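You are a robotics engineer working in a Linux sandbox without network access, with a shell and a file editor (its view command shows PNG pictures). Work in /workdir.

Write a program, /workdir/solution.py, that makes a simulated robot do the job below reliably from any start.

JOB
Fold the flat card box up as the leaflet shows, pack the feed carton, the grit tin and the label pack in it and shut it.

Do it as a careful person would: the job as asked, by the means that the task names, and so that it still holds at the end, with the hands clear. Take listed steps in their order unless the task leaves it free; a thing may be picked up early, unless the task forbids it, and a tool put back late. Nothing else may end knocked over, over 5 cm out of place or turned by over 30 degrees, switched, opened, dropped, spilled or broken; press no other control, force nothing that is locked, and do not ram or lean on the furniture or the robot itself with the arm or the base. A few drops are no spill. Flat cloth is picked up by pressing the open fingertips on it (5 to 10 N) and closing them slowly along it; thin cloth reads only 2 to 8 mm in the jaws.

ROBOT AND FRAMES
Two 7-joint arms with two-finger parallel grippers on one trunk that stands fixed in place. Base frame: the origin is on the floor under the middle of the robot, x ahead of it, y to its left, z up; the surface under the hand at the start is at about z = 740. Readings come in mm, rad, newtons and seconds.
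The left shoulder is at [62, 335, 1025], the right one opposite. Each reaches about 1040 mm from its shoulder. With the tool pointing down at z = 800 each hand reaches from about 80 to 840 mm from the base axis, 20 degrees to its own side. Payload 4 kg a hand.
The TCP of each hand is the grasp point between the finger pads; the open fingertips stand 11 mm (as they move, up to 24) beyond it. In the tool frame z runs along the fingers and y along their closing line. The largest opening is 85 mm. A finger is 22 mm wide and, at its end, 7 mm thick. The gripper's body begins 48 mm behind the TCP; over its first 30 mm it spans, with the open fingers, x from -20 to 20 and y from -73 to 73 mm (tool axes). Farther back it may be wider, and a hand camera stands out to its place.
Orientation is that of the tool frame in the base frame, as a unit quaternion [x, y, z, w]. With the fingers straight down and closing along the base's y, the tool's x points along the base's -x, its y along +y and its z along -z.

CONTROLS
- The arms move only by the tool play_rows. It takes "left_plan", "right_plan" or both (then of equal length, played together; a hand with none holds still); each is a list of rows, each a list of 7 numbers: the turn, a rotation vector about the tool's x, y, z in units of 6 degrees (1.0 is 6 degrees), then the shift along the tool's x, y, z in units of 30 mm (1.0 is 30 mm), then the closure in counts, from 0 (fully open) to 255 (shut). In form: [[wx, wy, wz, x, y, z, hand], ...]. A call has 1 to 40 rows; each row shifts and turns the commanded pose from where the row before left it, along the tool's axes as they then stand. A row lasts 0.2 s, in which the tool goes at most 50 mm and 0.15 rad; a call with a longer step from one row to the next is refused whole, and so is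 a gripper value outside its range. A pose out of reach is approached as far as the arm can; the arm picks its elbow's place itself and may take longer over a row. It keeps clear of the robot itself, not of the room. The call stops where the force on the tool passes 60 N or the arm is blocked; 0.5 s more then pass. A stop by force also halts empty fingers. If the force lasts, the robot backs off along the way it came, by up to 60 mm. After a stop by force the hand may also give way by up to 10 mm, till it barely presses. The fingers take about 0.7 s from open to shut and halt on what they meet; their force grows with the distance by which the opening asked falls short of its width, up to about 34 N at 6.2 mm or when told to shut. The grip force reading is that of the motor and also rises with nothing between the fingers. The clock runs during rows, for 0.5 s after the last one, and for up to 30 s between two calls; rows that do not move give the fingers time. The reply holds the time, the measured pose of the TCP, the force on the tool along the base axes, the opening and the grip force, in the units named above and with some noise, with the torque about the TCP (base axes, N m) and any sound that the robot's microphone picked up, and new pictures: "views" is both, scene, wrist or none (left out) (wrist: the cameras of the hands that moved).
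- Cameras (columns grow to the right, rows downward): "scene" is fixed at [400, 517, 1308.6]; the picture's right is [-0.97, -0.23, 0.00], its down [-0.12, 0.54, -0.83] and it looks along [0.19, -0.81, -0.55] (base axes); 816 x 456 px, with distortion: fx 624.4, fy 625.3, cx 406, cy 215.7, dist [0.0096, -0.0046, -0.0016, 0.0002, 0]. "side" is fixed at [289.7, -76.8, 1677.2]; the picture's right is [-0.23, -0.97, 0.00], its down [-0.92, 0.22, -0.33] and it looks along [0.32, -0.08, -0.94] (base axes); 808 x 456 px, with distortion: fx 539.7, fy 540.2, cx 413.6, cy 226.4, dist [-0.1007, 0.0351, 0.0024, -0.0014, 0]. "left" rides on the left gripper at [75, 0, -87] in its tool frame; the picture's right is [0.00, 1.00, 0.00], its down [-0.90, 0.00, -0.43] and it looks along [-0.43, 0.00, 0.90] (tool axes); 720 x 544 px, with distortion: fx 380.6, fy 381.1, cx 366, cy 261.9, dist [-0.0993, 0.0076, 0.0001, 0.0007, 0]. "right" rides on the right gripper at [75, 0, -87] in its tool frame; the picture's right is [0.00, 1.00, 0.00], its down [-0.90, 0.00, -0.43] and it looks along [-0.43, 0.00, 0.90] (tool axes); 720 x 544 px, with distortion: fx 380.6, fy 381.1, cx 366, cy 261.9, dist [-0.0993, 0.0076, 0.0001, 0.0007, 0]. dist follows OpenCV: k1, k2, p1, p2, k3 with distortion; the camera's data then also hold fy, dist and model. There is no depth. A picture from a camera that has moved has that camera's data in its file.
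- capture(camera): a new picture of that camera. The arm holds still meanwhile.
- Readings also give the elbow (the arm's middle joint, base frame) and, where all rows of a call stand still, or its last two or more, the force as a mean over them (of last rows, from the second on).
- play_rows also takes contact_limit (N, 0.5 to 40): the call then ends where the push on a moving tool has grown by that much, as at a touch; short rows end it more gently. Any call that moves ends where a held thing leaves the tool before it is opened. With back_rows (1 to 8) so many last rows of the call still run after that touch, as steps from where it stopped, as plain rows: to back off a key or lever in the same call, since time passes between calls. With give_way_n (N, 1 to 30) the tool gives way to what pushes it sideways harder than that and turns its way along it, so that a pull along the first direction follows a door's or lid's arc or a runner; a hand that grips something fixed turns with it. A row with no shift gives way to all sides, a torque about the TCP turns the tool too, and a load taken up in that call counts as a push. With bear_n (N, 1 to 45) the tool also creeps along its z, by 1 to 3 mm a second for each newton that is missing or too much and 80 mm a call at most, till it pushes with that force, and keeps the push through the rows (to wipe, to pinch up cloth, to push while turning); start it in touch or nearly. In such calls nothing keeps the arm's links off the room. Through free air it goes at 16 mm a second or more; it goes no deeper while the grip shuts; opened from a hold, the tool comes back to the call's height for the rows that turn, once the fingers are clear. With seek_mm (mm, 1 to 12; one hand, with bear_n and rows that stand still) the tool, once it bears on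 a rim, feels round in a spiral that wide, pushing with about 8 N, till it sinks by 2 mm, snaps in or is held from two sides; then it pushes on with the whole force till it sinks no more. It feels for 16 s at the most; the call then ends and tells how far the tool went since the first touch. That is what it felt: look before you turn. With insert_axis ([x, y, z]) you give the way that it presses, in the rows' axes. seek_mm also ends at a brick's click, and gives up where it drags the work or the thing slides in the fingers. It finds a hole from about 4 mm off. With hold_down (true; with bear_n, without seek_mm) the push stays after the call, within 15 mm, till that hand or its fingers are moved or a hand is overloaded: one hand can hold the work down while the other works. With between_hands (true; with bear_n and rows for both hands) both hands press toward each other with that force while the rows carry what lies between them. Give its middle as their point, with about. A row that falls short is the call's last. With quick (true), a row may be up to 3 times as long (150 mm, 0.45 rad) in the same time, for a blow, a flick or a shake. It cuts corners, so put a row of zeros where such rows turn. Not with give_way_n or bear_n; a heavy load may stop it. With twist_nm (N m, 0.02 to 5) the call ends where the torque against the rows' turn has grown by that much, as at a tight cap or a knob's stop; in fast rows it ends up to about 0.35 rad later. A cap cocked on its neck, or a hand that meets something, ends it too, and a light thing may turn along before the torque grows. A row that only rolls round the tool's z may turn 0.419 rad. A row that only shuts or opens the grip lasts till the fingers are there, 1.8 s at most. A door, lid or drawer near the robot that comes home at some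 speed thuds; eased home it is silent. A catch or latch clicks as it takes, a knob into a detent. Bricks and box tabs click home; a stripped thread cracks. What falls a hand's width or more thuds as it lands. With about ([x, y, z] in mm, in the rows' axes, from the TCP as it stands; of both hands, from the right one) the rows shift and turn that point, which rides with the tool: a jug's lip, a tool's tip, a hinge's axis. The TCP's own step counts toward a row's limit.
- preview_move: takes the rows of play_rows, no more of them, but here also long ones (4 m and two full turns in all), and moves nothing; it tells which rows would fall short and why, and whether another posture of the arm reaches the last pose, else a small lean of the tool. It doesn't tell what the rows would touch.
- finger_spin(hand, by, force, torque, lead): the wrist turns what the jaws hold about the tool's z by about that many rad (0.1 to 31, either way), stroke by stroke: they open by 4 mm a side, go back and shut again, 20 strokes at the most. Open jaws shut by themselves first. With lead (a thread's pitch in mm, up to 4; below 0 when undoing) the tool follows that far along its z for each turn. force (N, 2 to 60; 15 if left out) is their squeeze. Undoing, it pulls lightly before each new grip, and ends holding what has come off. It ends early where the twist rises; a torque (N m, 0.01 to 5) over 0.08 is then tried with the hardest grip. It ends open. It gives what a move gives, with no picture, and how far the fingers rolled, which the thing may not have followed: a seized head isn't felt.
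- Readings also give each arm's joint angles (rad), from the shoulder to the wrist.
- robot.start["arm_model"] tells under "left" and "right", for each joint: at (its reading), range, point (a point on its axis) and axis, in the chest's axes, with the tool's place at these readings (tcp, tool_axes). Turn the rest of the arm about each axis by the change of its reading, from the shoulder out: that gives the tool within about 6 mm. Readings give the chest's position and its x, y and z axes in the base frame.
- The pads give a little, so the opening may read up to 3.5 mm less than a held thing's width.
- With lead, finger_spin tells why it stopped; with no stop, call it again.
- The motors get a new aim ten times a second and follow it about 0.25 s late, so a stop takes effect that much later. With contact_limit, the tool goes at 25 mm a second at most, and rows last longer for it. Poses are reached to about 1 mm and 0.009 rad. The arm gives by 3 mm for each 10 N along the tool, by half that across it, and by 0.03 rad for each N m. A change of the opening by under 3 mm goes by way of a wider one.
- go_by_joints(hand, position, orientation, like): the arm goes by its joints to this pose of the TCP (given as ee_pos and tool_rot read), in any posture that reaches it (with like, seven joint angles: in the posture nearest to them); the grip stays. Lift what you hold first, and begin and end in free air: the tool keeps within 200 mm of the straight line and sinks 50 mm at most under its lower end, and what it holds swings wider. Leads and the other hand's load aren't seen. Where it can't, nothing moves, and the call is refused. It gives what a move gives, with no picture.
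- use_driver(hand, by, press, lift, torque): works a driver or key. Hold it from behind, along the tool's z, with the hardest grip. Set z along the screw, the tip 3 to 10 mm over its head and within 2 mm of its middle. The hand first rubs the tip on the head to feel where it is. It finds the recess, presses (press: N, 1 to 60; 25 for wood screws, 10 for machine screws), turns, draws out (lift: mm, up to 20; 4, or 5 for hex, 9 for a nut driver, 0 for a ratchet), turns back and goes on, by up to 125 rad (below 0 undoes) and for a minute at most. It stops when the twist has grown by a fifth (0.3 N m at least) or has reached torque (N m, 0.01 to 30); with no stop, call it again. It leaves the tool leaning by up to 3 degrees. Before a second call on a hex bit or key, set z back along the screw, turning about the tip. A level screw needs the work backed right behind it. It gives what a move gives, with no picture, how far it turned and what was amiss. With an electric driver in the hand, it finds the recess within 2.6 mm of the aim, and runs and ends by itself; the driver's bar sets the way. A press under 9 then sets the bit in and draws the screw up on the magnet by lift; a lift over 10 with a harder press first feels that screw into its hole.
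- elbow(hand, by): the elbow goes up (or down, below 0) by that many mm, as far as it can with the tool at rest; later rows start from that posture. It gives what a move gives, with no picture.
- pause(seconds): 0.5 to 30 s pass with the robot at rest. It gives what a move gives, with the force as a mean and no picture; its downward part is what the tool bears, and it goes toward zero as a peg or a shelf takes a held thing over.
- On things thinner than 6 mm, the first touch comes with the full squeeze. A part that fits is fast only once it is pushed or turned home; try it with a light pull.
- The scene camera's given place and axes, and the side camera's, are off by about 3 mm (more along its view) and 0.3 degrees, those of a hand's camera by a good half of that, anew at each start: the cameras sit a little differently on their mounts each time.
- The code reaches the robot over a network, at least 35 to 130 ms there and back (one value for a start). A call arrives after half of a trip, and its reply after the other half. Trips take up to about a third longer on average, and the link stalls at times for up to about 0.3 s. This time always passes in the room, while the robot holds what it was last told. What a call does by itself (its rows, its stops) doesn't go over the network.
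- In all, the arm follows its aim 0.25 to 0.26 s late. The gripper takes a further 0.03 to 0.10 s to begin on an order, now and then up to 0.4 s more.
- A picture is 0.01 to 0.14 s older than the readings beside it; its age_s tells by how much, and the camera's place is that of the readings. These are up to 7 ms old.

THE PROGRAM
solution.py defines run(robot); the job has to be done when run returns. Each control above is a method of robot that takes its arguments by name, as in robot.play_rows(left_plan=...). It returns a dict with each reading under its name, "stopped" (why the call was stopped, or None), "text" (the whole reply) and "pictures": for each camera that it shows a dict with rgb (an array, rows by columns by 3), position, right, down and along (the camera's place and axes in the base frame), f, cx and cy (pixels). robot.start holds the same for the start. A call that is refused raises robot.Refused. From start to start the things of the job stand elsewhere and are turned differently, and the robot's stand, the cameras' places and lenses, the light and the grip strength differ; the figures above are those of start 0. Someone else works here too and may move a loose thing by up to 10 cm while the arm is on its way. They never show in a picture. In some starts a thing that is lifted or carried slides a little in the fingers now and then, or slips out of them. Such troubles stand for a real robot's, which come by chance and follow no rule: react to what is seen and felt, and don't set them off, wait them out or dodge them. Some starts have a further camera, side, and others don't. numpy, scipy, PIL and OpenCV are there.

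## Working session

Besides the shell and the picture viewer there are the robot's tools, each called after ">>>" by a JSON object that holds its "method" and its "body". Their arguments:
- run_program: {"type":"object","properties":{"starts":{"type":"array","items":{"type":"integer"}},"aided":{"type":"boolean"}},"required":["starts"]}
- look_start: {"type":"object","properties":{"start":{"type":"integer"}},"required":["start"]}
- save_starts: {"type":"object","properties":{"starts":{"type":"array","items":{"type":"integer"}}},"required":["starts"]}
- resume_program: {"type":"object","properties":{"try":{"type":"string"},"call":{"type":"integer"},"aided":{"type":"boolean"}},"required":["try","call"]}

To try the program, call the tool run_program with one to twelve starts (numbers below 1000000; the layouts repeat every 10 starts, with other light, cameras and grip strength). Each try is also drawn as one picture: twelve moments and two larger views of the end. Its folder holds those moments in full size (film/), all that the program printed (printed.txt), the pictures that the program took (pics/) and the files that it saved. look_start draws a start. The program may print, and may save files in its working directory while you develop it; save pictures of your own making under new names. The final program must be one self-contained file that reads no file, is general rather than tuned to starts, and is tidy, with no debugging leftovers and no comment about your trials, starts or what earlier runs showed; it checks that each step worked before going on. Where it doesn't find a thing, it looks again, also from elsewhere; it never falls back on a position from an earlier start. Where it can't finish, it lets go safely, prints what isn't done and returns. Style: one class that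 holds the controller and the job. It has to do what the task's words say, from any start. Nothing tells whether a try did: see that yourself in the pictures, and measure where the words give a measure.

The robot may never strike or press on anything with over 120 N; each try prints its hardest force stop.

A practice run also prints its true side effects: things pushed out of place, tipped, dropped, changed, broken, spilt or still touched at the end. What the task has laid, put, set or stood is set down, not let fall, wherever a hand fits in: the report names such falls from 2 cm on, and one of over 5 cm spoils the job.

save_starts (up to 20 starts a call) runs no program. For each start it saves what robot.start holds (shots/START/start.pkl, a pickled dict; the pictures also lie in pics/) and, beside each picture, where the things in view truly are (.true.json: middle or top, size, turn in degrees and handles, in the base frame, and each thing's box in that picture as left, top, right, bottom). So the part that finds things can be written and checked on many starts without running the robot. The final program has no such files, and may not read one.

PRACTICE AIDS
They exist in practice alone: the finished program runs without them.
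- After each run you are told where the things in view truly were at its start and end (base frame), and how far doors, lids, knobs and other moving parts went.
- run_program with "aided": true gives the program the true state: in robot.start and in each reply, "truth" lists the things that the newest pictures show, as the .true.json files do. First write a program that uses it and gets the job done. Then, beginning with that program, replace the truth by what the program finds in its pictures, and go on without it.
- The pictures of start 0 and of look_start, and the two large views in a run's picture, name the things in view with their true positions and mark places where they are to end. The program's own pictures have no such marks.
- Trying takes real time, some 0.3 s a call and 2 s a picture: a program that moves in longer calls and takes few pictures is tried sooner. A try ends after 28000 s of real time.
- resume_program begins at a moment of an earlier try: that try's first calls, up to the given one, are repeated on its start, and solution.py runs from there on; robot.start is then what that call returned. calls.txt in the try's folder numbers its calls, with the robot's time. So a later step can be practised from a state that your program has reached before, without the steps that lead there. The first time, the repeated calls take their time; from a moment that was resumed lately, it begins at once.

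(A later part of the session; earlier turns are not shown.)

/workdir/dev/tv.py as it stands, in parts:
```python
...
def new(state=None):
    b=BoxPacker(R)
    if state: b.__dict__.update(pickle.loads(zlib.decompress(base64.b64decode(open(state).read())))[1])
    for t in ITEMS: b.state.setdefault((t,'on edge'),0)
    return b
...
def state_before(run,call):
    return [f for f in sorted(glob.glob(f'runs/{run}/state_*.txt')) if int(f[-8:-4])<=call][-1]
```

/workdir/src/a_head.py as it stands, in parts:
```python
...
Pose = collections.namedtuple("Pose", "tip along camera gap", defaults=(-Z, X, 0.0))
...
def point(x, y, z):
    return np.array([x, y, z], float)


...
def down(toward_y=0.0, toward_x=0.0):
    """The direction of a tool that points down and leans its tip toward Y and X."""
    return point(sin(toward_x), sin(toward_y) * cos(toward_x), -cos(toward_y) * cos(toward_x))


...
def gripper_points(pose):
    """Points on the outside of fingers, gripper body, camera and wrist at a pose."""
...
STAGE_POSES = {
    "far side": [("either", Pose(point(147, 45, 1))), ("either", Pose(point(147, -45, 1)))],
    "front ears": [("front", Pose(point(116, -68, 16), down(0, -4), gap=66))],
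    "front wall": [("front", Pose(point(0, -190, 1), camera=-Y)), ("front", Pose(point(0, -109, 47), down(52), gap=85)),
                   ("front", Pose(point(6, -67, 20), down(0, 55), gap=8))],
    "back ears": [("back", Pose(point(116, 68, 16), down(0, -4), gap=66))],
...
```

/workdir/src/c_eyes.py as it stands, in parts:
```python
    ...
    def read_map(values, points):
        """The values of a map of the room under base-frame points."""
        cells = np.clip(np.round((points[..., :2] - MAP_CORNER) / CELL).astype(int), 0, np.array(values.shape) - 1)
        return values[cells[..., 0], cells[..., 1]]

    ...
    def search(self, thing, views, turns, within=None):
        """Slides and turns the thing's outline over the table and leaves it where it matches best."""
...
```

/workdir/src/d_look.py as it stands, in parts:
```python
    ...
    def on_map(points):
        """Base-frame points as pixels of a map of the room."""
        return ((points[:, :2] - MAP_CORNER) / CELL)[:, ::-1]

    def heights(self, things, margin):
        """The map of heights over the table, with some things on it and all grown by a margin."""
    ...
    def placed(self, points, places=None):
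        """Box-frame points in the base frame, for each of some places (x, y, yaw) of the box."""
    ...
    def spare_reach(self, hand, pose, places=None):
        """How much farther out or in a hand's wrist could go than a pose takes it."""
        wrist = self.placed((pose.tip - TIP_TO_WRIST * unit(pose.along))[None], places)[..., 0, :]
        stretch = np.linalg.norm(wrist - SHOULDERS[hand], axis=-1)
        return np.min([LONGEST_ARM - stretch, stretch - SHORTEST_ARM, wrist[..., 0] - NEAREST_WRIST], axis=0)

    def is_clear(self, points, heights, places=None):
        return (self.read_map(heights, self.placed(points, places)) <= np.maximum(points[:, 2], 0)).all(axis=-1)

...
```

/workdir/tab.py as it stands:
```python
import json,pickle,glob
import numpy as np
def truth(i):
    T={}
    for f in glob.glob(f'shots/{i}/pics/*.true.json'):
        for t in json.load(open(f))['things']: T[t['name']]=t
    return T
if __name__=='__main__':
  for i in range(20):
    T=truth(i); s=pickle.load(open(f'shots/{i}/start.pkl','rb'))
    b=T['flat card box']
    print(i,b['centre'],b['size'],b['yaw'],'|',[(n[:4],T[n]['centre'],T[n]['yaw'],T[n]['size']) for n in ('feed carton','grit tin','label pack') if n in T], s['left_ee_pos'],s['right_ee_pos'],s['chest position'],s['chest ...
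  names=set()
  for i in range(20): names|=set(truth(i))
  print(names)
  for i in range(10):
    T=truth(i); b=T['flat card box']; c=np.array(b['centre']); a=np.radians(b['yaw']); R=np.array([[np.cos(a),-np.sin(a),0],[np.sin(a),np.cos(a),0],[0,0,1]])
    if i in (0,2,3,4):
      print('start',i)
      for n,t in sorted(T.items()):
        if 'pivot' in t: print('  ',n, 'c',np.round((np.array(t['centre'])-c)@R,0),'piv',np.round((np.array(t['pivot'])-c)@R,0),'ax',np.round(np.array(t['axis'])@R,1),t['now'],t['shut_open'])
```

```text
truly, at the start (base frame, mm): flat card box middle [543.0, -9.0, 741.0], turned 179.0 degrees; feed carton middle [729.0, 120.0, 749.0], turned 158.0 degrees; flat card box inside top [543.0, -11.0, 743.0], turned 179.0 degrees; grit tin middle [748.0, 40.0, 749.0], turned 23.0 degrees; label pack middle [741.0, -59.0, 749.0], turned 75.0 degrees; flat card box right lid wing middle [444.0, -198.0, 741.0], turned to 0.0 degrees (shut 90.0, open 0.0); flat card box inner wall middle [545.0, 143.0, 741.0], turned to 0.0 degrees (shut 90.0, open 0.0); flat card box lid middle [540.0, -196.0, 741.0], turned to 0.0 degrees (shut 90.0, open 0.0); flat card box lid flap middle [539.0, -283.0, 741.0], turned to 0.0 degrees (shut 90.0, open 0.0); flat card box wall top middle [545.0, 115.0, 741.0], turned to -0.0 degrees (shut 90.0, open 0.0); flat card box right front ear middle [438.0, 90.0, 741.0], turned to -0.0 degrees (shut 90.0, open 0.0); flat card box front wall middle [544.0, 87.0, 741.0], turned to -0.0 degrees (shut 90.0, open 0.0); flat card box back wall middle [541.0, -105.0, 741.0], turned to -0.0 degrees (shut 90.0, open 0.0); flat card box right back ear middle [435.0, -103.0, 741.0], turned to 0.0 degrees (shut 90.0, open 0.0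); flat card box left lid wing middle [635.0, -201.0, 741.0], turned to 0.0 degrees (shut 90.0, open 0.0); red tray middle [540.0, 465.0, 760.0], turned -90.0 degrees
truly, at the end (base frame, mm): flat card box middle [547.0, -6.0, 741.0], turned 178.0 degrees; feed carton middle [521.0, 24.0, 752.0], turned 178.0 degrees; flat card box inside top [547.0, -7.0, 743.0], turned 178.0 degrees; grit tin middle [591.0, 13.0, 752.0], turned 65.0 degrees; label pack middle [547.0, -35.0, 752.0], turned -1.0 degrees; flat card box wall top middle [549.0, 63.0, 791.0], turned to 79.3 degrees (shut 90.0, open 0.0); flat card box right front ear middle [496.0, 64.0, 766.0], turned to 89.6 degrees (shut 90.0, open 0.0); flat card box front wall middle [549.0, 66.0, 766.0], turned to 89.5 degrees (shut 90.0, open 0.0); flat card box lid flap middle [548.0, 55.0, 772.0], turned to 87.6 degrees (shut 90.0, open 0.0); flat card box inner wall middle [549.0, 59.0, 768.0], turned to 99.7 degrees (shut 90.0, open 0.0); flat card box left front ear middle [601.0, 61.0, 766.0], turned to 89.6 degrees (shut 90.0, open 0.0); flat card box right lid wing middle [471.0, -8.0, 773.0], turned to 93.9 degrees (shut 90.0, open 0.0); flat card box lid middle [547.0, -13.0, 791.0], turned to 92.0 degrees (shut 90.0, open 0.0); flat card box right side middle [465.0, -4.0, 766.0], turned to 89.2 degrees (shut 90.0, open 0.0); flat card box right back ear middle [491.0, -73.0, 766.0], turned to 89.5 degrees (shut 90.0, open 0.0); flat card box back wall middle [545.0, -78.0, 766.0], turned to 87.4 degrees (shut 90.0, open 0.0)
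truly, parts that move: flat card box right lid wing turns from 90 (shut) to 0 (open) degrees: 0 at the start, 0 to 163.8 on the way, 93.9 at the end; flat card box inner wall turns from 90 (shut) to 0 (open) degrees: 0 at the start, 0 to 145.6 on the way, 99.7 at the end; flat card box lid turns from 90 (shut) to 0 (open) degrees: 0 at the start, -0.3 to 92 on the way, 92 at the end; flat card box lid flap turns from 90 (shut) to 0 (open) degrees: 0 at the start, 0 to 118.8 on the way, 87.6 at the end; flat card box wall top turns from 90 (shut) to 0 (open) degrees: -0 at the start, -0.6 to 80.8 on the way, 79.3 at the end; flat card box right front ear turns from 90 (shut) to 0 (open) degrees: -0 at the start, -13.2 to 150.9 on the way, 89.6 at the end; flat card box front wall turns from 90 (shut) to 0 (open) degrees: -0 at the start, -0.2 to 91.2 on the way, 89.5 at the end; flat card box back wall turns from 90 (shut) to 0 (open) degrees: -0 at the start, -0.6 to 90.6 on the way, 87.4 at the end
The box is folded, packed and shut.
calls 289 t 665.1 cpu 44 wall 1306

start 49: the program ran to its end; ended at 649 s after 289 calls; force stops 0; side effects: none; picture: runs/057_start49/film.png
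truly, at the start (base frame, mm): flat card box middle [470.0, 14.0, 741.0], turned -179.0 degrees; feed carton middle [697.0, 64.0, 749.0], turned 150.0 degrees; flat card box inside top [470.0, 12.0, 743.0], turned -179.0 degrees; grit tin middle [661.0, -39.0, 749.0], turned -87.0 degrees; label pack middle [702.0, -180.0, 749.0], turned -69.0 degrees; flat card box wall top middle [467.0, 138.0, 741.0], turned to -0.0 degrees (shut 90.0, open 0.0); flat card box left front ear middle [573.0, 114.0, 741.0], turned to -0.0 degrees (shut 90.0, open 0.0); flat card box inner wall middle [466.0, 165.0, 741.0], turned to 0.0 degrees (shut 90.0, open 0.0); flat card box front wall middle [467.0, 110.0, 741.0], turned to -0.0 degrees (shut 90.0, open 0.0); flat card box left side middle [576.0, 16.0, 741.0], turned to -0.0 degrees (shut 90.0, open 0.0); flat card box right front ear middle [361.0, 108.0, 741.0], turned to -0.0 degrees (shut 90.0, open 0.0); flat card box lid middle [474.0, -174.0, 741.0], turned to 0.0 degrees (shut 90.0, open 0.0); flat card box right lid wing middle [379.0, -179.0, 741.0], turned to 0.0 degrees (shut 90.0, open 0.0); flat card box back wall middle [472.0, -83.0, 741.0], turned to -0.0 degrees (shut 90.0, open 0.0); flat card box right back ear middle [366.0, -85.0, 741.0], turned to 0.0 degrees (shut 90.0, open 0.0); flat card box lid flap middle [476.0, -260.0, 741.0], turned to 0.0 degrees (shut 90.0, open 0.0)
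truly, at the end (base frame, mm): flat card box middle [542.0, -40.0, 741.0], turned 175.0 degrees; feed carton middle [517.0, -9.0, 752.0], turned 175.0 degrees; flat card box inside top [542.0, -41.0, 743.0], turned 175.0 degrees; grit tin middle [586.0, -25.0, 752.0], turned -88.0 degrees; label pack middle [539.0, -70.0, 752.0], turned -6.0 degrees; flat card box wall top middle [548.0, 29.0, 791.0], turned to 78.9 degrees (shut 90.0, open 0.0); flat card box right front ear middle [496.0, 33.0, 766.0], turned to 89.6 degrees (shut 90.0, open 0.0); flat card box front wall middle [549.0, 32.0, 766.0], turned to 89.5 degrees (shut 90.0, open 0.0); flat card box lid flap middle [547.0, 20.0, 771.0], turned to 87.2 degrees (shut 90.0, open 0.0); flat card box inner wall middle [548.0, 25.0, 768.0], turned to 100.1 degrees (shut 90.0, open 0.0); flat card box left front ear middle [601.0, 24.0, 766.0], turned to 89.6 degrees (shut 90.0, open 0.0); flat card box right lid wing middle [465.0, -36.0, 772.0], turned to 91.8 degrees (shut 90.0, open 0.0); flat card box lid middle [541.0, -47.0, 791.0], turned to 92.5 degrees (shut 90.0, open 0.0); flat card box right side middle [460.0, -32.0, 766.0], turned to 89.2 degrees (shut 90.0, open 0.0); flat card box right back ear middle [481.0, -103.0, 766.0], turned to 89.5 degrees (shut 90.0, open 0.0); flat card box back wall middle [535.0, -112.0, 766.0], turned to 87.4 degrees (shut 90.0, open 0.0)
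truly, parts that move: flat card box wall top turns from 90 (shut) to 0 (open) degrees: -0 at the start, -0 to 81 on the way, 78.9 at the end; flat card box left front ear turns from 90 (shut) to 0 (open) degrees: -0 at the start, -9.4 to 152.3 on the way, 89.6 at the end; flat card box inner wall turns from 90 (shut) to 0 (open) degrees: 0 at the start, 0 to 146.6 on the way, 100.1 at the end; flat card box front wall turns from 90 (shut) to 0 (open) degrees: -0 at the start, -0.2 to 90.6 on the way, 89.5 at the end; flat card box left side turns from 90 (shut) to 0 (open) degrees: -0 at the start, -0 to 139.1 on the way, 89.2 at the end; flat card box right front ear turns from 90 (shut) to 0 (open) degrees: -0 at the start, -19.9 to 149.7 on the way, 89.6 at the end; flat card box lid turns from 90 (shut) to 0 (open) degrees: 0 at the start, -0.2 to 92.5 on the way, 92.5 at the end; flat card box right lid wing turns from 90 (shut) to 0 (open) degrees: 0 at the start, 0 to 159.8 on the way, 91.8 at the end
The box is folded, packed and shut.
calls 289 t 648.5 cpu 42 wall 1310

start 50: the program ran to its end; ended at 694 s after 304 calls; force stops 0; side effects: none; picture: runs/057_start50/film.png
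truly, at the start (base frame, mm): flat card box middle [523.0, -253.0, 741.0], turned -3.0 degrees; feed carton middle [643.0, 53.0, 749.0], turned 148.0 degrees; flat card box inside top [523.0, -251.0, 743.0], turned -3.0 degrees; grit tin middle [704.0, -104.0, 749.0], turned -10.0 degrees; label pack middle [714.0, -265.0, 749.0], turned -71.0 degrees; flat card box lid flap middle [536.0, 20.0, 741.0], turned to 0.0 degrees (shut 90.0, open 0.0); flat card box left lid wing middle [437.0, -58.0, 741.0], turned to 0.0 degrees (shut 90.0, open 0.0); flat card box lid middle [532.0, -66.0, 741.0], turned to -0.0 degrees (shut 90.0, open 0.0); flat card box inner wall middle [516.0, -404.0, 741.0], turned to 0.0 degrees (shut 90.0, open 0.0); flat card box wall top middle [517.0, -377.0, 741.0], turned to -0.0 degrees (shut 90.0, open 0.0); flat card box front wall middle [518.0, -349.0, 741.0], turned to -0.0 degrees (shut 90.0, open 0.0); flat card box left back ear middle [422.0, -152.0, 741.0], turned to 0.0 degrees (shut 90.0, open 0.0); flat card box left front ear middle [412.0, -345.0, 741.0], turned to -0.0 degrees (shut 90.0, open 0.0); flat card box right lid wing middle [628.0, -68.0, 741.0], turned to 0.0 degrees (shut 90.0, open 0.0); flat card box back wall middle [528.0, -157.0, 741.0], turned to -0.0 degrees (shut 90.0, open 0.0); flat card box right front ear middle [624.0, -355.0, 741.0], turned to -0.0 degrees (shut 90.0, open 0.0)
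truly, at the end (base frame, mm): flat card box middle [438.0, -188.0, 741.0], turned -11.0 degrees; feed carton middle [408.0, -210.0, 752.0], turned 169.0 degrees; flat card box inside top [439.0, -186.0, 743.0], turned -11.0 degrees; grit tin middle [476.0, -215.0, 752.0], turned -5.0 degrees; label pack middle [444.0, -158.0, 752.0], turned -12.0 degrees; flat card box wall top middle [425.0, -255.0, 791.0], turned to 78.7 degrees (shut 90.0, open 0.0); flat card box left front ear middle [373.0, -244.0, 766.0], turned to 89.6 degrees (shut 90.0, open 0.0); flat card box front wall middle [424.0, -258.0, 766.0], turned to 89.5 degrees (shut 90.0, open 0.0); flat card box inner wall middle [425.0, -251.0, 768.0], turned to 100.3 degrees (shut 90.0, open 0.0); flat card box lid flap middle [426.0, -247.0, 769.0], turned to 86.6 degrees (shut 90.0, open 0.0); flat card box right front ear middle [476.0, -265.0, 766.0], turned to 89.6 degrees (shut 90.0, open 0.0); flat card box left lid wing middle [364.0, -168.0, 771.0], turned to 91.6 degrees (shut 90.0, open 0.0); flat card box lid middle [440.0, -181.0, 790.0], turned to 93.1 degrees (shut 90.0, open 0.0); flat card box left side middle [358.0, -171.0, 766.0], turned to 89.4 degrees (shut 90.0, open 0.0); flat card box left back ear middle [399.0, -110.0, 766.0], turned to 89.4 degrees (shut 90.0, open 0.0); flat card box back wall middle [453.0, -117.0, 766.0], turned to 87.5 degrees (shut 90.0, open 0.0)
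truly, parts that move: flat card box lid flap turns from 90 (shut) to 0 (open) degrees: 0 at the start, 0 to 121.7 on the way, 86.6 at the end; flat card box left lid wing turns from 90 (shut) to 0 (open) degrees: 0 at the start, 0 to 159.5 on the way, 91.6 at the end; flat card box lid turns from 90 (shut) to 0 (open) degrees: -0 at the start, -0.3 to 93.1 on the way, 93.1 at the end; flat card box inner wall turns from 90 (shut) to 0 (open) degrees: 0 at the start, 0 to 143.5 on the way, 100.3 at the end; flat card box wall top turns from 90 (shut) to 0 (open) degrees: -0 at the start, -0 to 81 on the way, 78.7 at the end; flat card box front wall turns from 90 (shut) to 0 (open) degrees: -0 at the start, -0.1 to 90.6 on the way, 89.5 at the end; flat card box left back ear turns from 90 (shut) to 0 (open) degrees: 0 at the start, -24.2 to 172 on the way, 89.4 at the end; flat card box left front ear turns from 90 (shut) to 0 (open) degrees: -0 at the start, -24.2 to 149.6 on the way, 89.6 at the end
The box is folded, packed and shut.
calls 304 t 694.0 cpu 50 wall 1406

start 59: the program ran to its end; ended at 679 s after 293 calls; force stops 0; side effects: none; picture: runs/057_start59/film.png
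truly, at the start (base frame, mm): flat card box middle [470.0, 14.0, 741.0], turned -179.0 degrees; feed carton middle [697.0, 64.0, 749.0], turned 150.0 degrees; flat card box inside top [470.0, 12.0, 743.0], turned -179.0 degrees; grit tin middle [661.0, -39.0, 749.0], turned -87.0 degrees; label pack middle [702.0, -180.0, 749.0], turned -69.0 degrees; flat card box inner wall middle [466.0, 165.0, 741.0], turned to 0.0 degrees (shut 90.0, open 0.0); flat card box wall top middle [467.0, 138.0, 741.0], turned to -0.0 degrees (shut 90.0, open 0.0); flat card box front wall middle [467.0, 110.0, 741.0], turned to -0.0 degrees (shut 90.0, open 0.0); flat card box left front ear middle [573.0, 114.0, 741.0], turned to -0.0 degrees (shut 90.0, open 0.0); flat card box lid middle [474.0, -174.0, 741.0], turned to 0.0 degrees (shut 90.0, open 0.0); flat card box right lid wing middle [379.0, -179.0, 741.0], turned to 0.0 degrees (shut 90.0, open 0.0); flat card box back wall middle [472.0, -83.0, 741.0], turned to -0.0 degrees (shut 90.0, open 0.0); flat card box right back ear middle [366.0, -85.0, 741.0], turned to 0.0 degrees (shut 90.0, open 0.0); flat card box lid flap middle [476.0, -260.0, 741.0], turned to 0.0 degrees (shut 90.0, open 0.0); flat card box right front ear middle [361.0, 108.0, 741.0], turned to -0.0 degrees (shut 90.0, open 0.0); flat card box left side middle [576.0, 16.0, 741.0], turned to -0.0 degrees (shut 90.0, open 0.0)
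truly, at the end (base frame, mm): flat card box middle [534.0, -24.0, 741.0], turned 168.0 degrees; feed carton middle [513.0, 9.0, 752.0], turned 168.0 degrees; flat card box inside top [534.0, -25.0, 743.0], turned 168.0 degrees; grit tin middle [582.0, -11.0, 752.0], turned -93.0 degrees; label pack middle [527.0, -53.0, 752.0], turned -12.0 degrees; flat card box wall top middle [549.0, 43.0, 791.0], turned to 78.1 degrees (shut 90.0, open 0.0); flat card box right front ear middle [497.0, 55.0, 766.0], turned to 89.6 degrees (shut 90.0, open 0.0); flat card box front wall middle [549.0, 47.0, 766.0], turned to 89.5 degrees (shut 90.0, open 0.0); flat card box lid flap middle [547.0, 35.0, 772.0], turned to 87.7 degrees (shut 90.0, open 0.0); flat card box inner wall middle [548.0, 40.0, 768.0], turned to 100.8 degrees (shut 90.0, open 0.0); flat card box left front ear middle [600.0, 32.0, 766.0], turned to 89.6 degrees (shut 90.0, open 0.0); flat card box right lid wing middle [459.0, -11.0, 773.0], turned to 92.2 degrees (shut 90.0, open 0.0); flat card box lid middle [533.0, -31.0, 791.0], turned to 91.8 degrees (shut 90.0, open 0.0); flat card box right side middle [454.0, -6.0, 766.0], turned to 89.2 degrees (shut 90.0, open 0.0); flat card box right back ear middle [466.0, -79.0, 766.0], turned to 89.4 degrees (shut 90.0, open 0.0); flat card box back wall middle [519.0, -95.0, 766.0], turned to 87.4 degrees (shut 90.0, open 0.0)
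truly, parts that move: flat card box inner wall turns from 90 (shut) to 0 (open) degrees: 0 at the start, 0 to 145.7 on the way, 100.8 at the end; flat card box wall top turns from 90 (shut) to 0 (open) degrees: -0 at the start, -0 to 80.3 on the way, 78.1 at the end; flat card box front wall turns from 90 (shut) to 0 (open) degrees: -0 at the start, -0.2 to 90.6 on the way, 89.5 at the end; flat card box left front ear turns from 90 (shut) to 0 (open) degrees: -0 at the start, -10.4 to 150.4 on the way, 89.6 at the end; flat card box lid turns from 90 (shut) to 0 (open) degrees: 0 at the start, -0.3 to 91.8 on the way, 91.8 at the end; flat card box right lid wing turns from 90 (shut) to 0 (open) degrees: 0 at the start, 0 to 160.6 on the way, 92.2 at the end; flat card box back wall turns from 90 (shut) to 0 (open) degrees: -0 at the start, -0.9 to 90.6 on the way, 87.4 at the end; flat card box right back ear turns from 90 (shut) to 0 (open) degrees: 0 at the start, -20.6 to 172 on the way, 89.4 at the end
The box is folded, packed and shut.
calls 293 t 678.4 cpu 42 wall 1376
```

```bash
cd /workdir; cp -r src keep/src_057; cat > dev/audit.py <<'E'
import sys,glob,re,collections,numpy as np
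for run in sorted(r for a in sys.argv[1:] for r in glob.glob(f'runs/{a}_start*')):
    L=open(run+'/log.txt').read().split('\n'); stage=''; notes=collections.OrderedDict(); fmax=(0,'')
    def add(k,v=None):
        notes.setdefault((stage,k),[]).append(v)
    for i,l in enumerate(L):
        if '=====' in l: stage=''.join(w[:4].capitalize() for w in l.split('===== ')[1].split()[:-1] if w not in('the','folding'))
        m=re.search(r'short by ([\d.]+) mm',l)
        if m and float(m[1])>8: add(('arm' if 'other arm' in l else 'body' if 'would meet' in l else 'reach')+':'+next((k.split()[1] for k in L[i:i+6] if ' tip[' in k),''),int(float(m[1])))
        if 'heard' in l and 'click' not in l: add('heard',l.split('heard')[1][:30])
        m=re.match(r'\d+ look \w \(.*\) (\w+) q(\S+)',l)
        if m and (m[1]=='False' or float(m[2])<0.85): add('look',m[1][0]+m[2])
        m=re.match(r'\d+ place .*?\[(.*)\]',l)
        if m: add('place',re.sub(r'[ .]+',' ',m[1]).strip())
        m=re.match(r'\d+ +(\w+) \w tip.* F\[(.*?)\]',l)
        if m:
            f=np.linalg.norm(np.array(m[2].split(),float)); fmax=max(fmax,(round(f),m[1]))
            if m[1]=='travel' and f>4: add('travelF',round(f))
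        if 'RETREAT' in l: add('SETBACK',l.split('Setback: ')[-1][:28])
    print(run[5:],fmax,'; '.join(f"{s} {k} {max(v) if isinstance(v[0],int) else ','.join(v)}" for (s,k),v in notes.items()))
E
python3 dev/audit.py 057
```

```text
057_start40 (35, 'bear') FarSide place 510 -280 384; InneWall place 550 -168 384; RaisLid place 440 -154 348; ShutLid travelF 11
057_start41 (43, 'press_tabs') FarWing place 520 -42 0
057_start42 (39, 'bear') FarSide place 550 -56 198
057_start43 (43, 'press_tabs') FarSide place 530 -154 198; PackGritTin SETBACK the fingers came down on som; ShutLid reach:travel 11
057_start44 (38, 'bear') FarSide place 530 -84 0
057_start45 (38, 'bear') InneWall place 530 -70 354; PackFeedCart SETBACK stopped in row 8 (left hand); ShutLid travelF 8
057_start46 (39, 'bear') FarSide place 530 56 192; FarBackEar place 520 -84 192; FarWing place 520 -84 192,520 -84 192; NearWing place 520 -84 192,520 -84 192,520 -84 192
057_start47 (40, 'bear') FarSide place 550 -112 198; NearBackEar look T0.84; ShutLid reach:travel 31
057_start48 (40, 'bear') 
057_start49 (40, 'bear') InneWall place 540 -42 174
057_start50 (36, 'bear') FarSide place 510 -280 384; NearBackEar place 440 -182 348
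057_start59 (42, 'bear') InneWall place 530 -28 168
```

```bash
cd /workdir; grep -A22 "===== shutting" runs/057_start40/log.txt | cut -c1-170 | head -12; grep -A8 "===== shutting" runs/057_start47/log.txt | cut -c1-190; awk '$1>=248 && $1<=266' runs/057_start43/log.txt | grep -v "travel\|retreat" | cut -c1-150;  cat > /tmp/a.py <<'E'
exec(open('dev/tv.py').read())
run='057_start46'
c=[int(l.split()[0]) for l in open(f'runs/{run}/log.txt') if ' place wings' in l][-1]
b=new(state_before(run,c)); h=b.heights(b.found,4); now=np.array([[b.state['box',k] for k in('x','y','yaw')]]); print(now)
for p in (now,np.array([[520,-84,192.]])):
  for role,pose in STAGE_POSES['wings']:
    pts=gripper_points(pose); print(role,b.spare_reach(getattr(b,role),pose,p),b.is_clear(pts[::3],h,p),b.is_clear(pts[:4],h,p),b.read_map(b.ground,b.placed(pts[:4],p)).all())
E
python3 /tmp/a.py; grep "look.*\[" runs/057_start46/log.txt | awk '$1>170' | cut -c1-70 | head -20
```

```text
302 ===== shutting the lid 662s
303   travel l tip[  0.4 280.2  48.2] d[ 0.3 -0.1  3.6] F[-1.5  0.6 10.5] g0.0 oF[-1.   0.3 20.5]
304   swing_lid_over l tip[  0.3  -5.7 110.7] d[0.4 0.1 1. ] F[ 0.1 -0.1  0.5] g0.0 oF[-1.4  0.8 21. ]
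305   swing_lid_over r tip[  -0.4 -100.9   65.9] d[-0.4 -0.8 -0.1] F[ 0.2 -0.1 -0.6] g0.1
306   swing_lid_over l tip[  0.4 -13.1  99.6] d[0.4 0.6 0.4] F[0.1 1.4 0.2] g0.0
307   tuck_flap r tip[  0.4 -91.2 149.2] d[ 0.2 -1.2 -0.8] F[ 0.1  0.4 -0.4] g41.2
308   tuck_flap r tip[  0.8 -52.1 103.6] d[ 0.7 -0.9 -0.6] F[ 0.3 -0.  -0.3] g41.2
309   tuck_flap l tip[ 0.6 91.5 41. ] d[ 0.6 -0.4  0.9] F[ 0.6 -0.6  0. ] g0.0
310   tuck_flap l tip[ 0.6 75.3 35.3] d[ 0.7 -0.1  0.5] F[-0.3  1.3 -0.3] g0.0
311   work r tip[  0.3 -37.1  94.4] d[ 0.1 -1.3 -0. ] F[-0.  -3.2  1.3] g24.9
312   work r tip[  0.4 -46.7  67.7] d[ 0.2 -1.4  0. ] F[-0.4 -1.6  1.3] g26.2
313   work r tip[ -0.3 -57.1  64.4] d[-0.3 -0.3 -1.1] F[-0.5  0.4  0.7] g50.3
286 ===== shutting the lid 667s
287    ! right hand out of reach, approached as far as the arm can: row 8 (row 8: joint 6 at its end (1 is at the shoulder); short by 10.0 mm and 0.087 rad)
288    ! right hand out of reach, approached as far as the arm can: row 5 (row 5: joint 6 at its end (1 is at the shoulder); short by 31.0 mm and 0.017 rad)
289    ! right hand out of reach, approached as far as the arm can: row 1 (row 1: joint 6 at its end (1 is at the shoulder); short by 24.0 mm and 0.017 rad)
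289   travel r tip[ -3.4 277.1  67.8] d[-3.9 -3.1 23.1] F[-0.1 -0.   0.2] g0.1 oF[-0.7  0.5 21. ]
289   travel r tip[ -3.4 277.1  67.8] d[-3.9 -3.1 23.1] F[-0.1 -0.   0.2] g0.1 oF[-0.7  0.5 21. ]
289   travel r tip[ -3.4 277.1  67.8] d[-3.9 -3.1 23.1] F[-0.1 -0.   0.2] g0.1 oF[-0.7  0.5 21. ]
290   swing_lid_over r tip[ -1.1  -6.1 110. ] d[-1.  -0.4  0.3] F[0.4 0.5 0.4] g0.1 oF[-0.2 -0.3 20.6]
291   swing_lid_over l tip[   0.6 -100.2   66.5] d[ 0.6 -0.2  0.5] F[ 1.   0.3 -0.1] g0.0
248   push_to_spot l tip[-27.    0.1  10.7] d[ 1.  -1.9  0.7] F[ 0.3 -0.   0. ] g0.1
249   push_to_spot l tip[-27.7  26.6  69. ] d[ 0.3 -1.3 -1. ] F[-0.1 -0.  -0.7] g0.1
251 look r () True q1.00 [ 532.6 -154.2  197.4]  fw=90 wt=85 iw=95 fl=58 ns=90 nfe=90 nbe=93 nw=93 fs=90 ffe=90 fbe=93 fw=93
251 locate feed carton True q0.91 [ 498.5 -133.     3.    17.2    0. ] None [-26.3 -30.4   3. ]
251 end [ 532.6 -154.2  197.4]  fw=90 wt=85 iw=95 fl=58 ns=90 nfe=90 nbe=93 nw=93 fs=90 ffe=90 fbe=93 fw=93
251 ===== packing the grit tin 568s
252 look r () True q1.00 [ 532.6 -154.2  197.4]  fw=90 wt=85 iw=95 fl=58 ns=90 nfe=90 nbe=93 nw=93 fs=90 ffe=90 fbe=93 fw=93
252 locate grit tin False q-1.00 [ 532.6 -154.2    3.    17.4    0. ] None [0. 0. 3.]
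252 grasp Grasp(hand='left', spin=15, pitch=0, roll=0)
254 locate grit tin True q1.00 [649.6  23.6   0.   -0.3   0. ] None [ 164.8 -134.7    0. ]
255   pick_up l tip[ 164.8 -133.4   29.2] d[-0.1  1.2 -0.3] F[ 0.4 -0.2 -0.2] g62.9
256    ! stopped in row 1 (left hand): the force on the tool changed by as much as was asked; the commanded pose now lies on the row's line, as far al
256   pick_up l tip[ 164.4 -133.5   17.5] d[-0.5  1.1 16. ] F[-0.5  0.4 -0.5] g62.9
256 RETREAT <run_path>.Setback: the fingers came down on something
265 locate grit tin True q1.00 [668.9 -36.3   0.   -0.3   0. ] None [165.3 -71.7   0. ]
265 locate label pack True q1.00 [ 796.7 -161.6    0.   -87.7    0. ] None [249.8  86.    0. ]
[[520.8 -83.  191.9]]
back [72.] [ True] [ True] True
back [121.5] [ True] [ True] True
back [192.] [ True] [ True] True
front [69.7] [ True] [ True] True
back [72.5] [ True] [ True] True
back [121.1] [ True] [ True] True
back [192.4] [ True] [ True] True
front [69.6] [ True] [ True] True
175 look r () True q1.00 [521.4 -85.8 191.4]  fw=90 wt=85 iw=95 ns=90 
176 look r () True q1.00 [521.4 -85.9 191.4]  fw=90 wt=85 iw=95 ns=90 
183 look r () True q1.00 [521.8 -85.1 191.6]  fw=90 wt=85 iw=95 ns=90 
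184 look l () True q1.00 [522.  -86.1 191.5]  fw=90 wt=85 iw=95 ns=90 
192 look r ('far wing',) True q1.00 [521.9 -85.  191.6]  fw=90 wt=85 i
206 look r ('far wing',) True q1.00 [521.9 -85.2 191.2]  fw=90 wt=85 i
209 look r () True q1.00 [522.2 -85.1 191.1]  fw=90 wt=85 iw=95 ns=90 
216 look r () True q1.00 [520.  -84.7 191.6]  fw=90 wt=85 iw=95 ns=90 
217 look r () True q1.00 [519.9 -84.7 191.6]  fw=90 wt=85 iw=95 ns=90 
224 look r () True q1.00 [520.2 -84.6 191.8]  fw=90 wt=85 iw=95 ns=90 
225 look r () True q1.00 [520.1 -84.7 191.8]  fw=90 wt=85 iw=95 ns=90 
232 look r () True q1.00 [519.9 -83.8 191.6]  fw=90 wt=85 iw=95 ns=90 
233 look l () True q1.00 [520.  -85.  191.5]  fw=90 wt=85 iw=95 ns=90 
242 look r ('near wing',) True q1.00 [520.1 -83.9 191.6]  fw=90 wt=85 
256 look r ('near wing',) True q1.00 [520.8 -83.  191.9]  fw=90 wt=85 
257 look r ('flap',) True q1.00 [520.8 -83.1 191.9]  fw=90 wt=85 iw=95
270 look r ('flap',) True q1.00 [520.4 -82.8 191.9]  fw=90 wt=85 iw=95
273 look r () True q1.00 [520.3 -82.2 191.9]  fw=90 wt=85 iw=95 fl=58 
290 look r () True q1.00 [520.3 -82.2 191.9]  fw=90 wt=85 iw=95 fl=58 
291 look r () True q1.00 [520.3 -82.2 191.9]  fw=90 wt=85 iw=95 fl=58 
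```

```bash
cd /workdir; grep -A2 "===== shutting" runs/057_start45/log.txt | cut -c1-170; grep -h "look.*'back wall',)" runs/05[67]_*/log.txt | grep -o "bw=[0-9]*" | tr '\n' ' '; cat > /tmp/a.py <<'E'
exec(open('dev/tv.py').read())
T=[]
for run in ('057_start40','057_start45'):
    b=new(sorted(glob.glob(f'runs/{run}/state_*'))[-1]); h=b.heights([],0)
    im=np.dstack([b.ground*120,np.clip(b.heights(['box'],0)*3,0,255),np.clip(h*2,0,255)]).astype(np.uint8)
    for pose in (Pose(point(0,280,45),down(-60)),Pose(point(0,213,27),down(-60))):
        pts=gripper_points(pose); hh=b.read_map(h,b.placed(pts)); k=np.argmin(pts[:,2]-hh); print(run,b.is_clear(pts,h),pts[k],hh[k],b.placed(pts)[k])
    for p in b.on_map(b.placed(gripper_points(Pose(point(0,280,45),down(-60))))): cv2.circle(im,tuple(map(int,p)),1,(255,255,255))
    sc=cv2.imread(f'runs/{run}/pics/000_scene.png'); T.append(np.hstack([im[::-1,::-1],cv2.resize(sc,(752,420))]))
cv2.imwrite('/tmp/a.png',cv2.resize(np.vstack(T),None,fx=.75,fy=.75))
E
python3 /tmp/a.py
```

```text
287 ===== shutting the lid 646s
288   travel l tip[  0.4 280.5  47.8] d[0.4 0.3 3.2] F[-0.8  0.9  7.5] g0.0 oF[ 0.2 -0.6 18.7]
289   swing_lid_over l tip[ -0.2  -5.7 110.3] d[-0.2  0.1  0.6] F[0.6 0.8 0.8] g0.0 oF[ 0.7 -0.6 18.9]
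bw=34 bw=34 bw=34 bw=34 bw=35 bw=34 bw=35 bw=35 bw=34 bw=34 bw=34 bw=34 bw=34 bw=35 bw=35 bw=34 bw=34 bw=34 bw=34 bw=34 bw=34 bw=34 bw=34 057_start40 False [-20.  380.3  31.3] 45.0 [501.6 220.5 771.4]
057_start40 True [-20.  313.3  13.3] 0.0 [487.5 155.  753.4]
057_start45 False [-20.  380.3  31.3] 45.0 [552.6 312.3 771.3]
057_start45 True [-20.  313.3  13.3] 0.0 [545.8 245.7 753.3]
```

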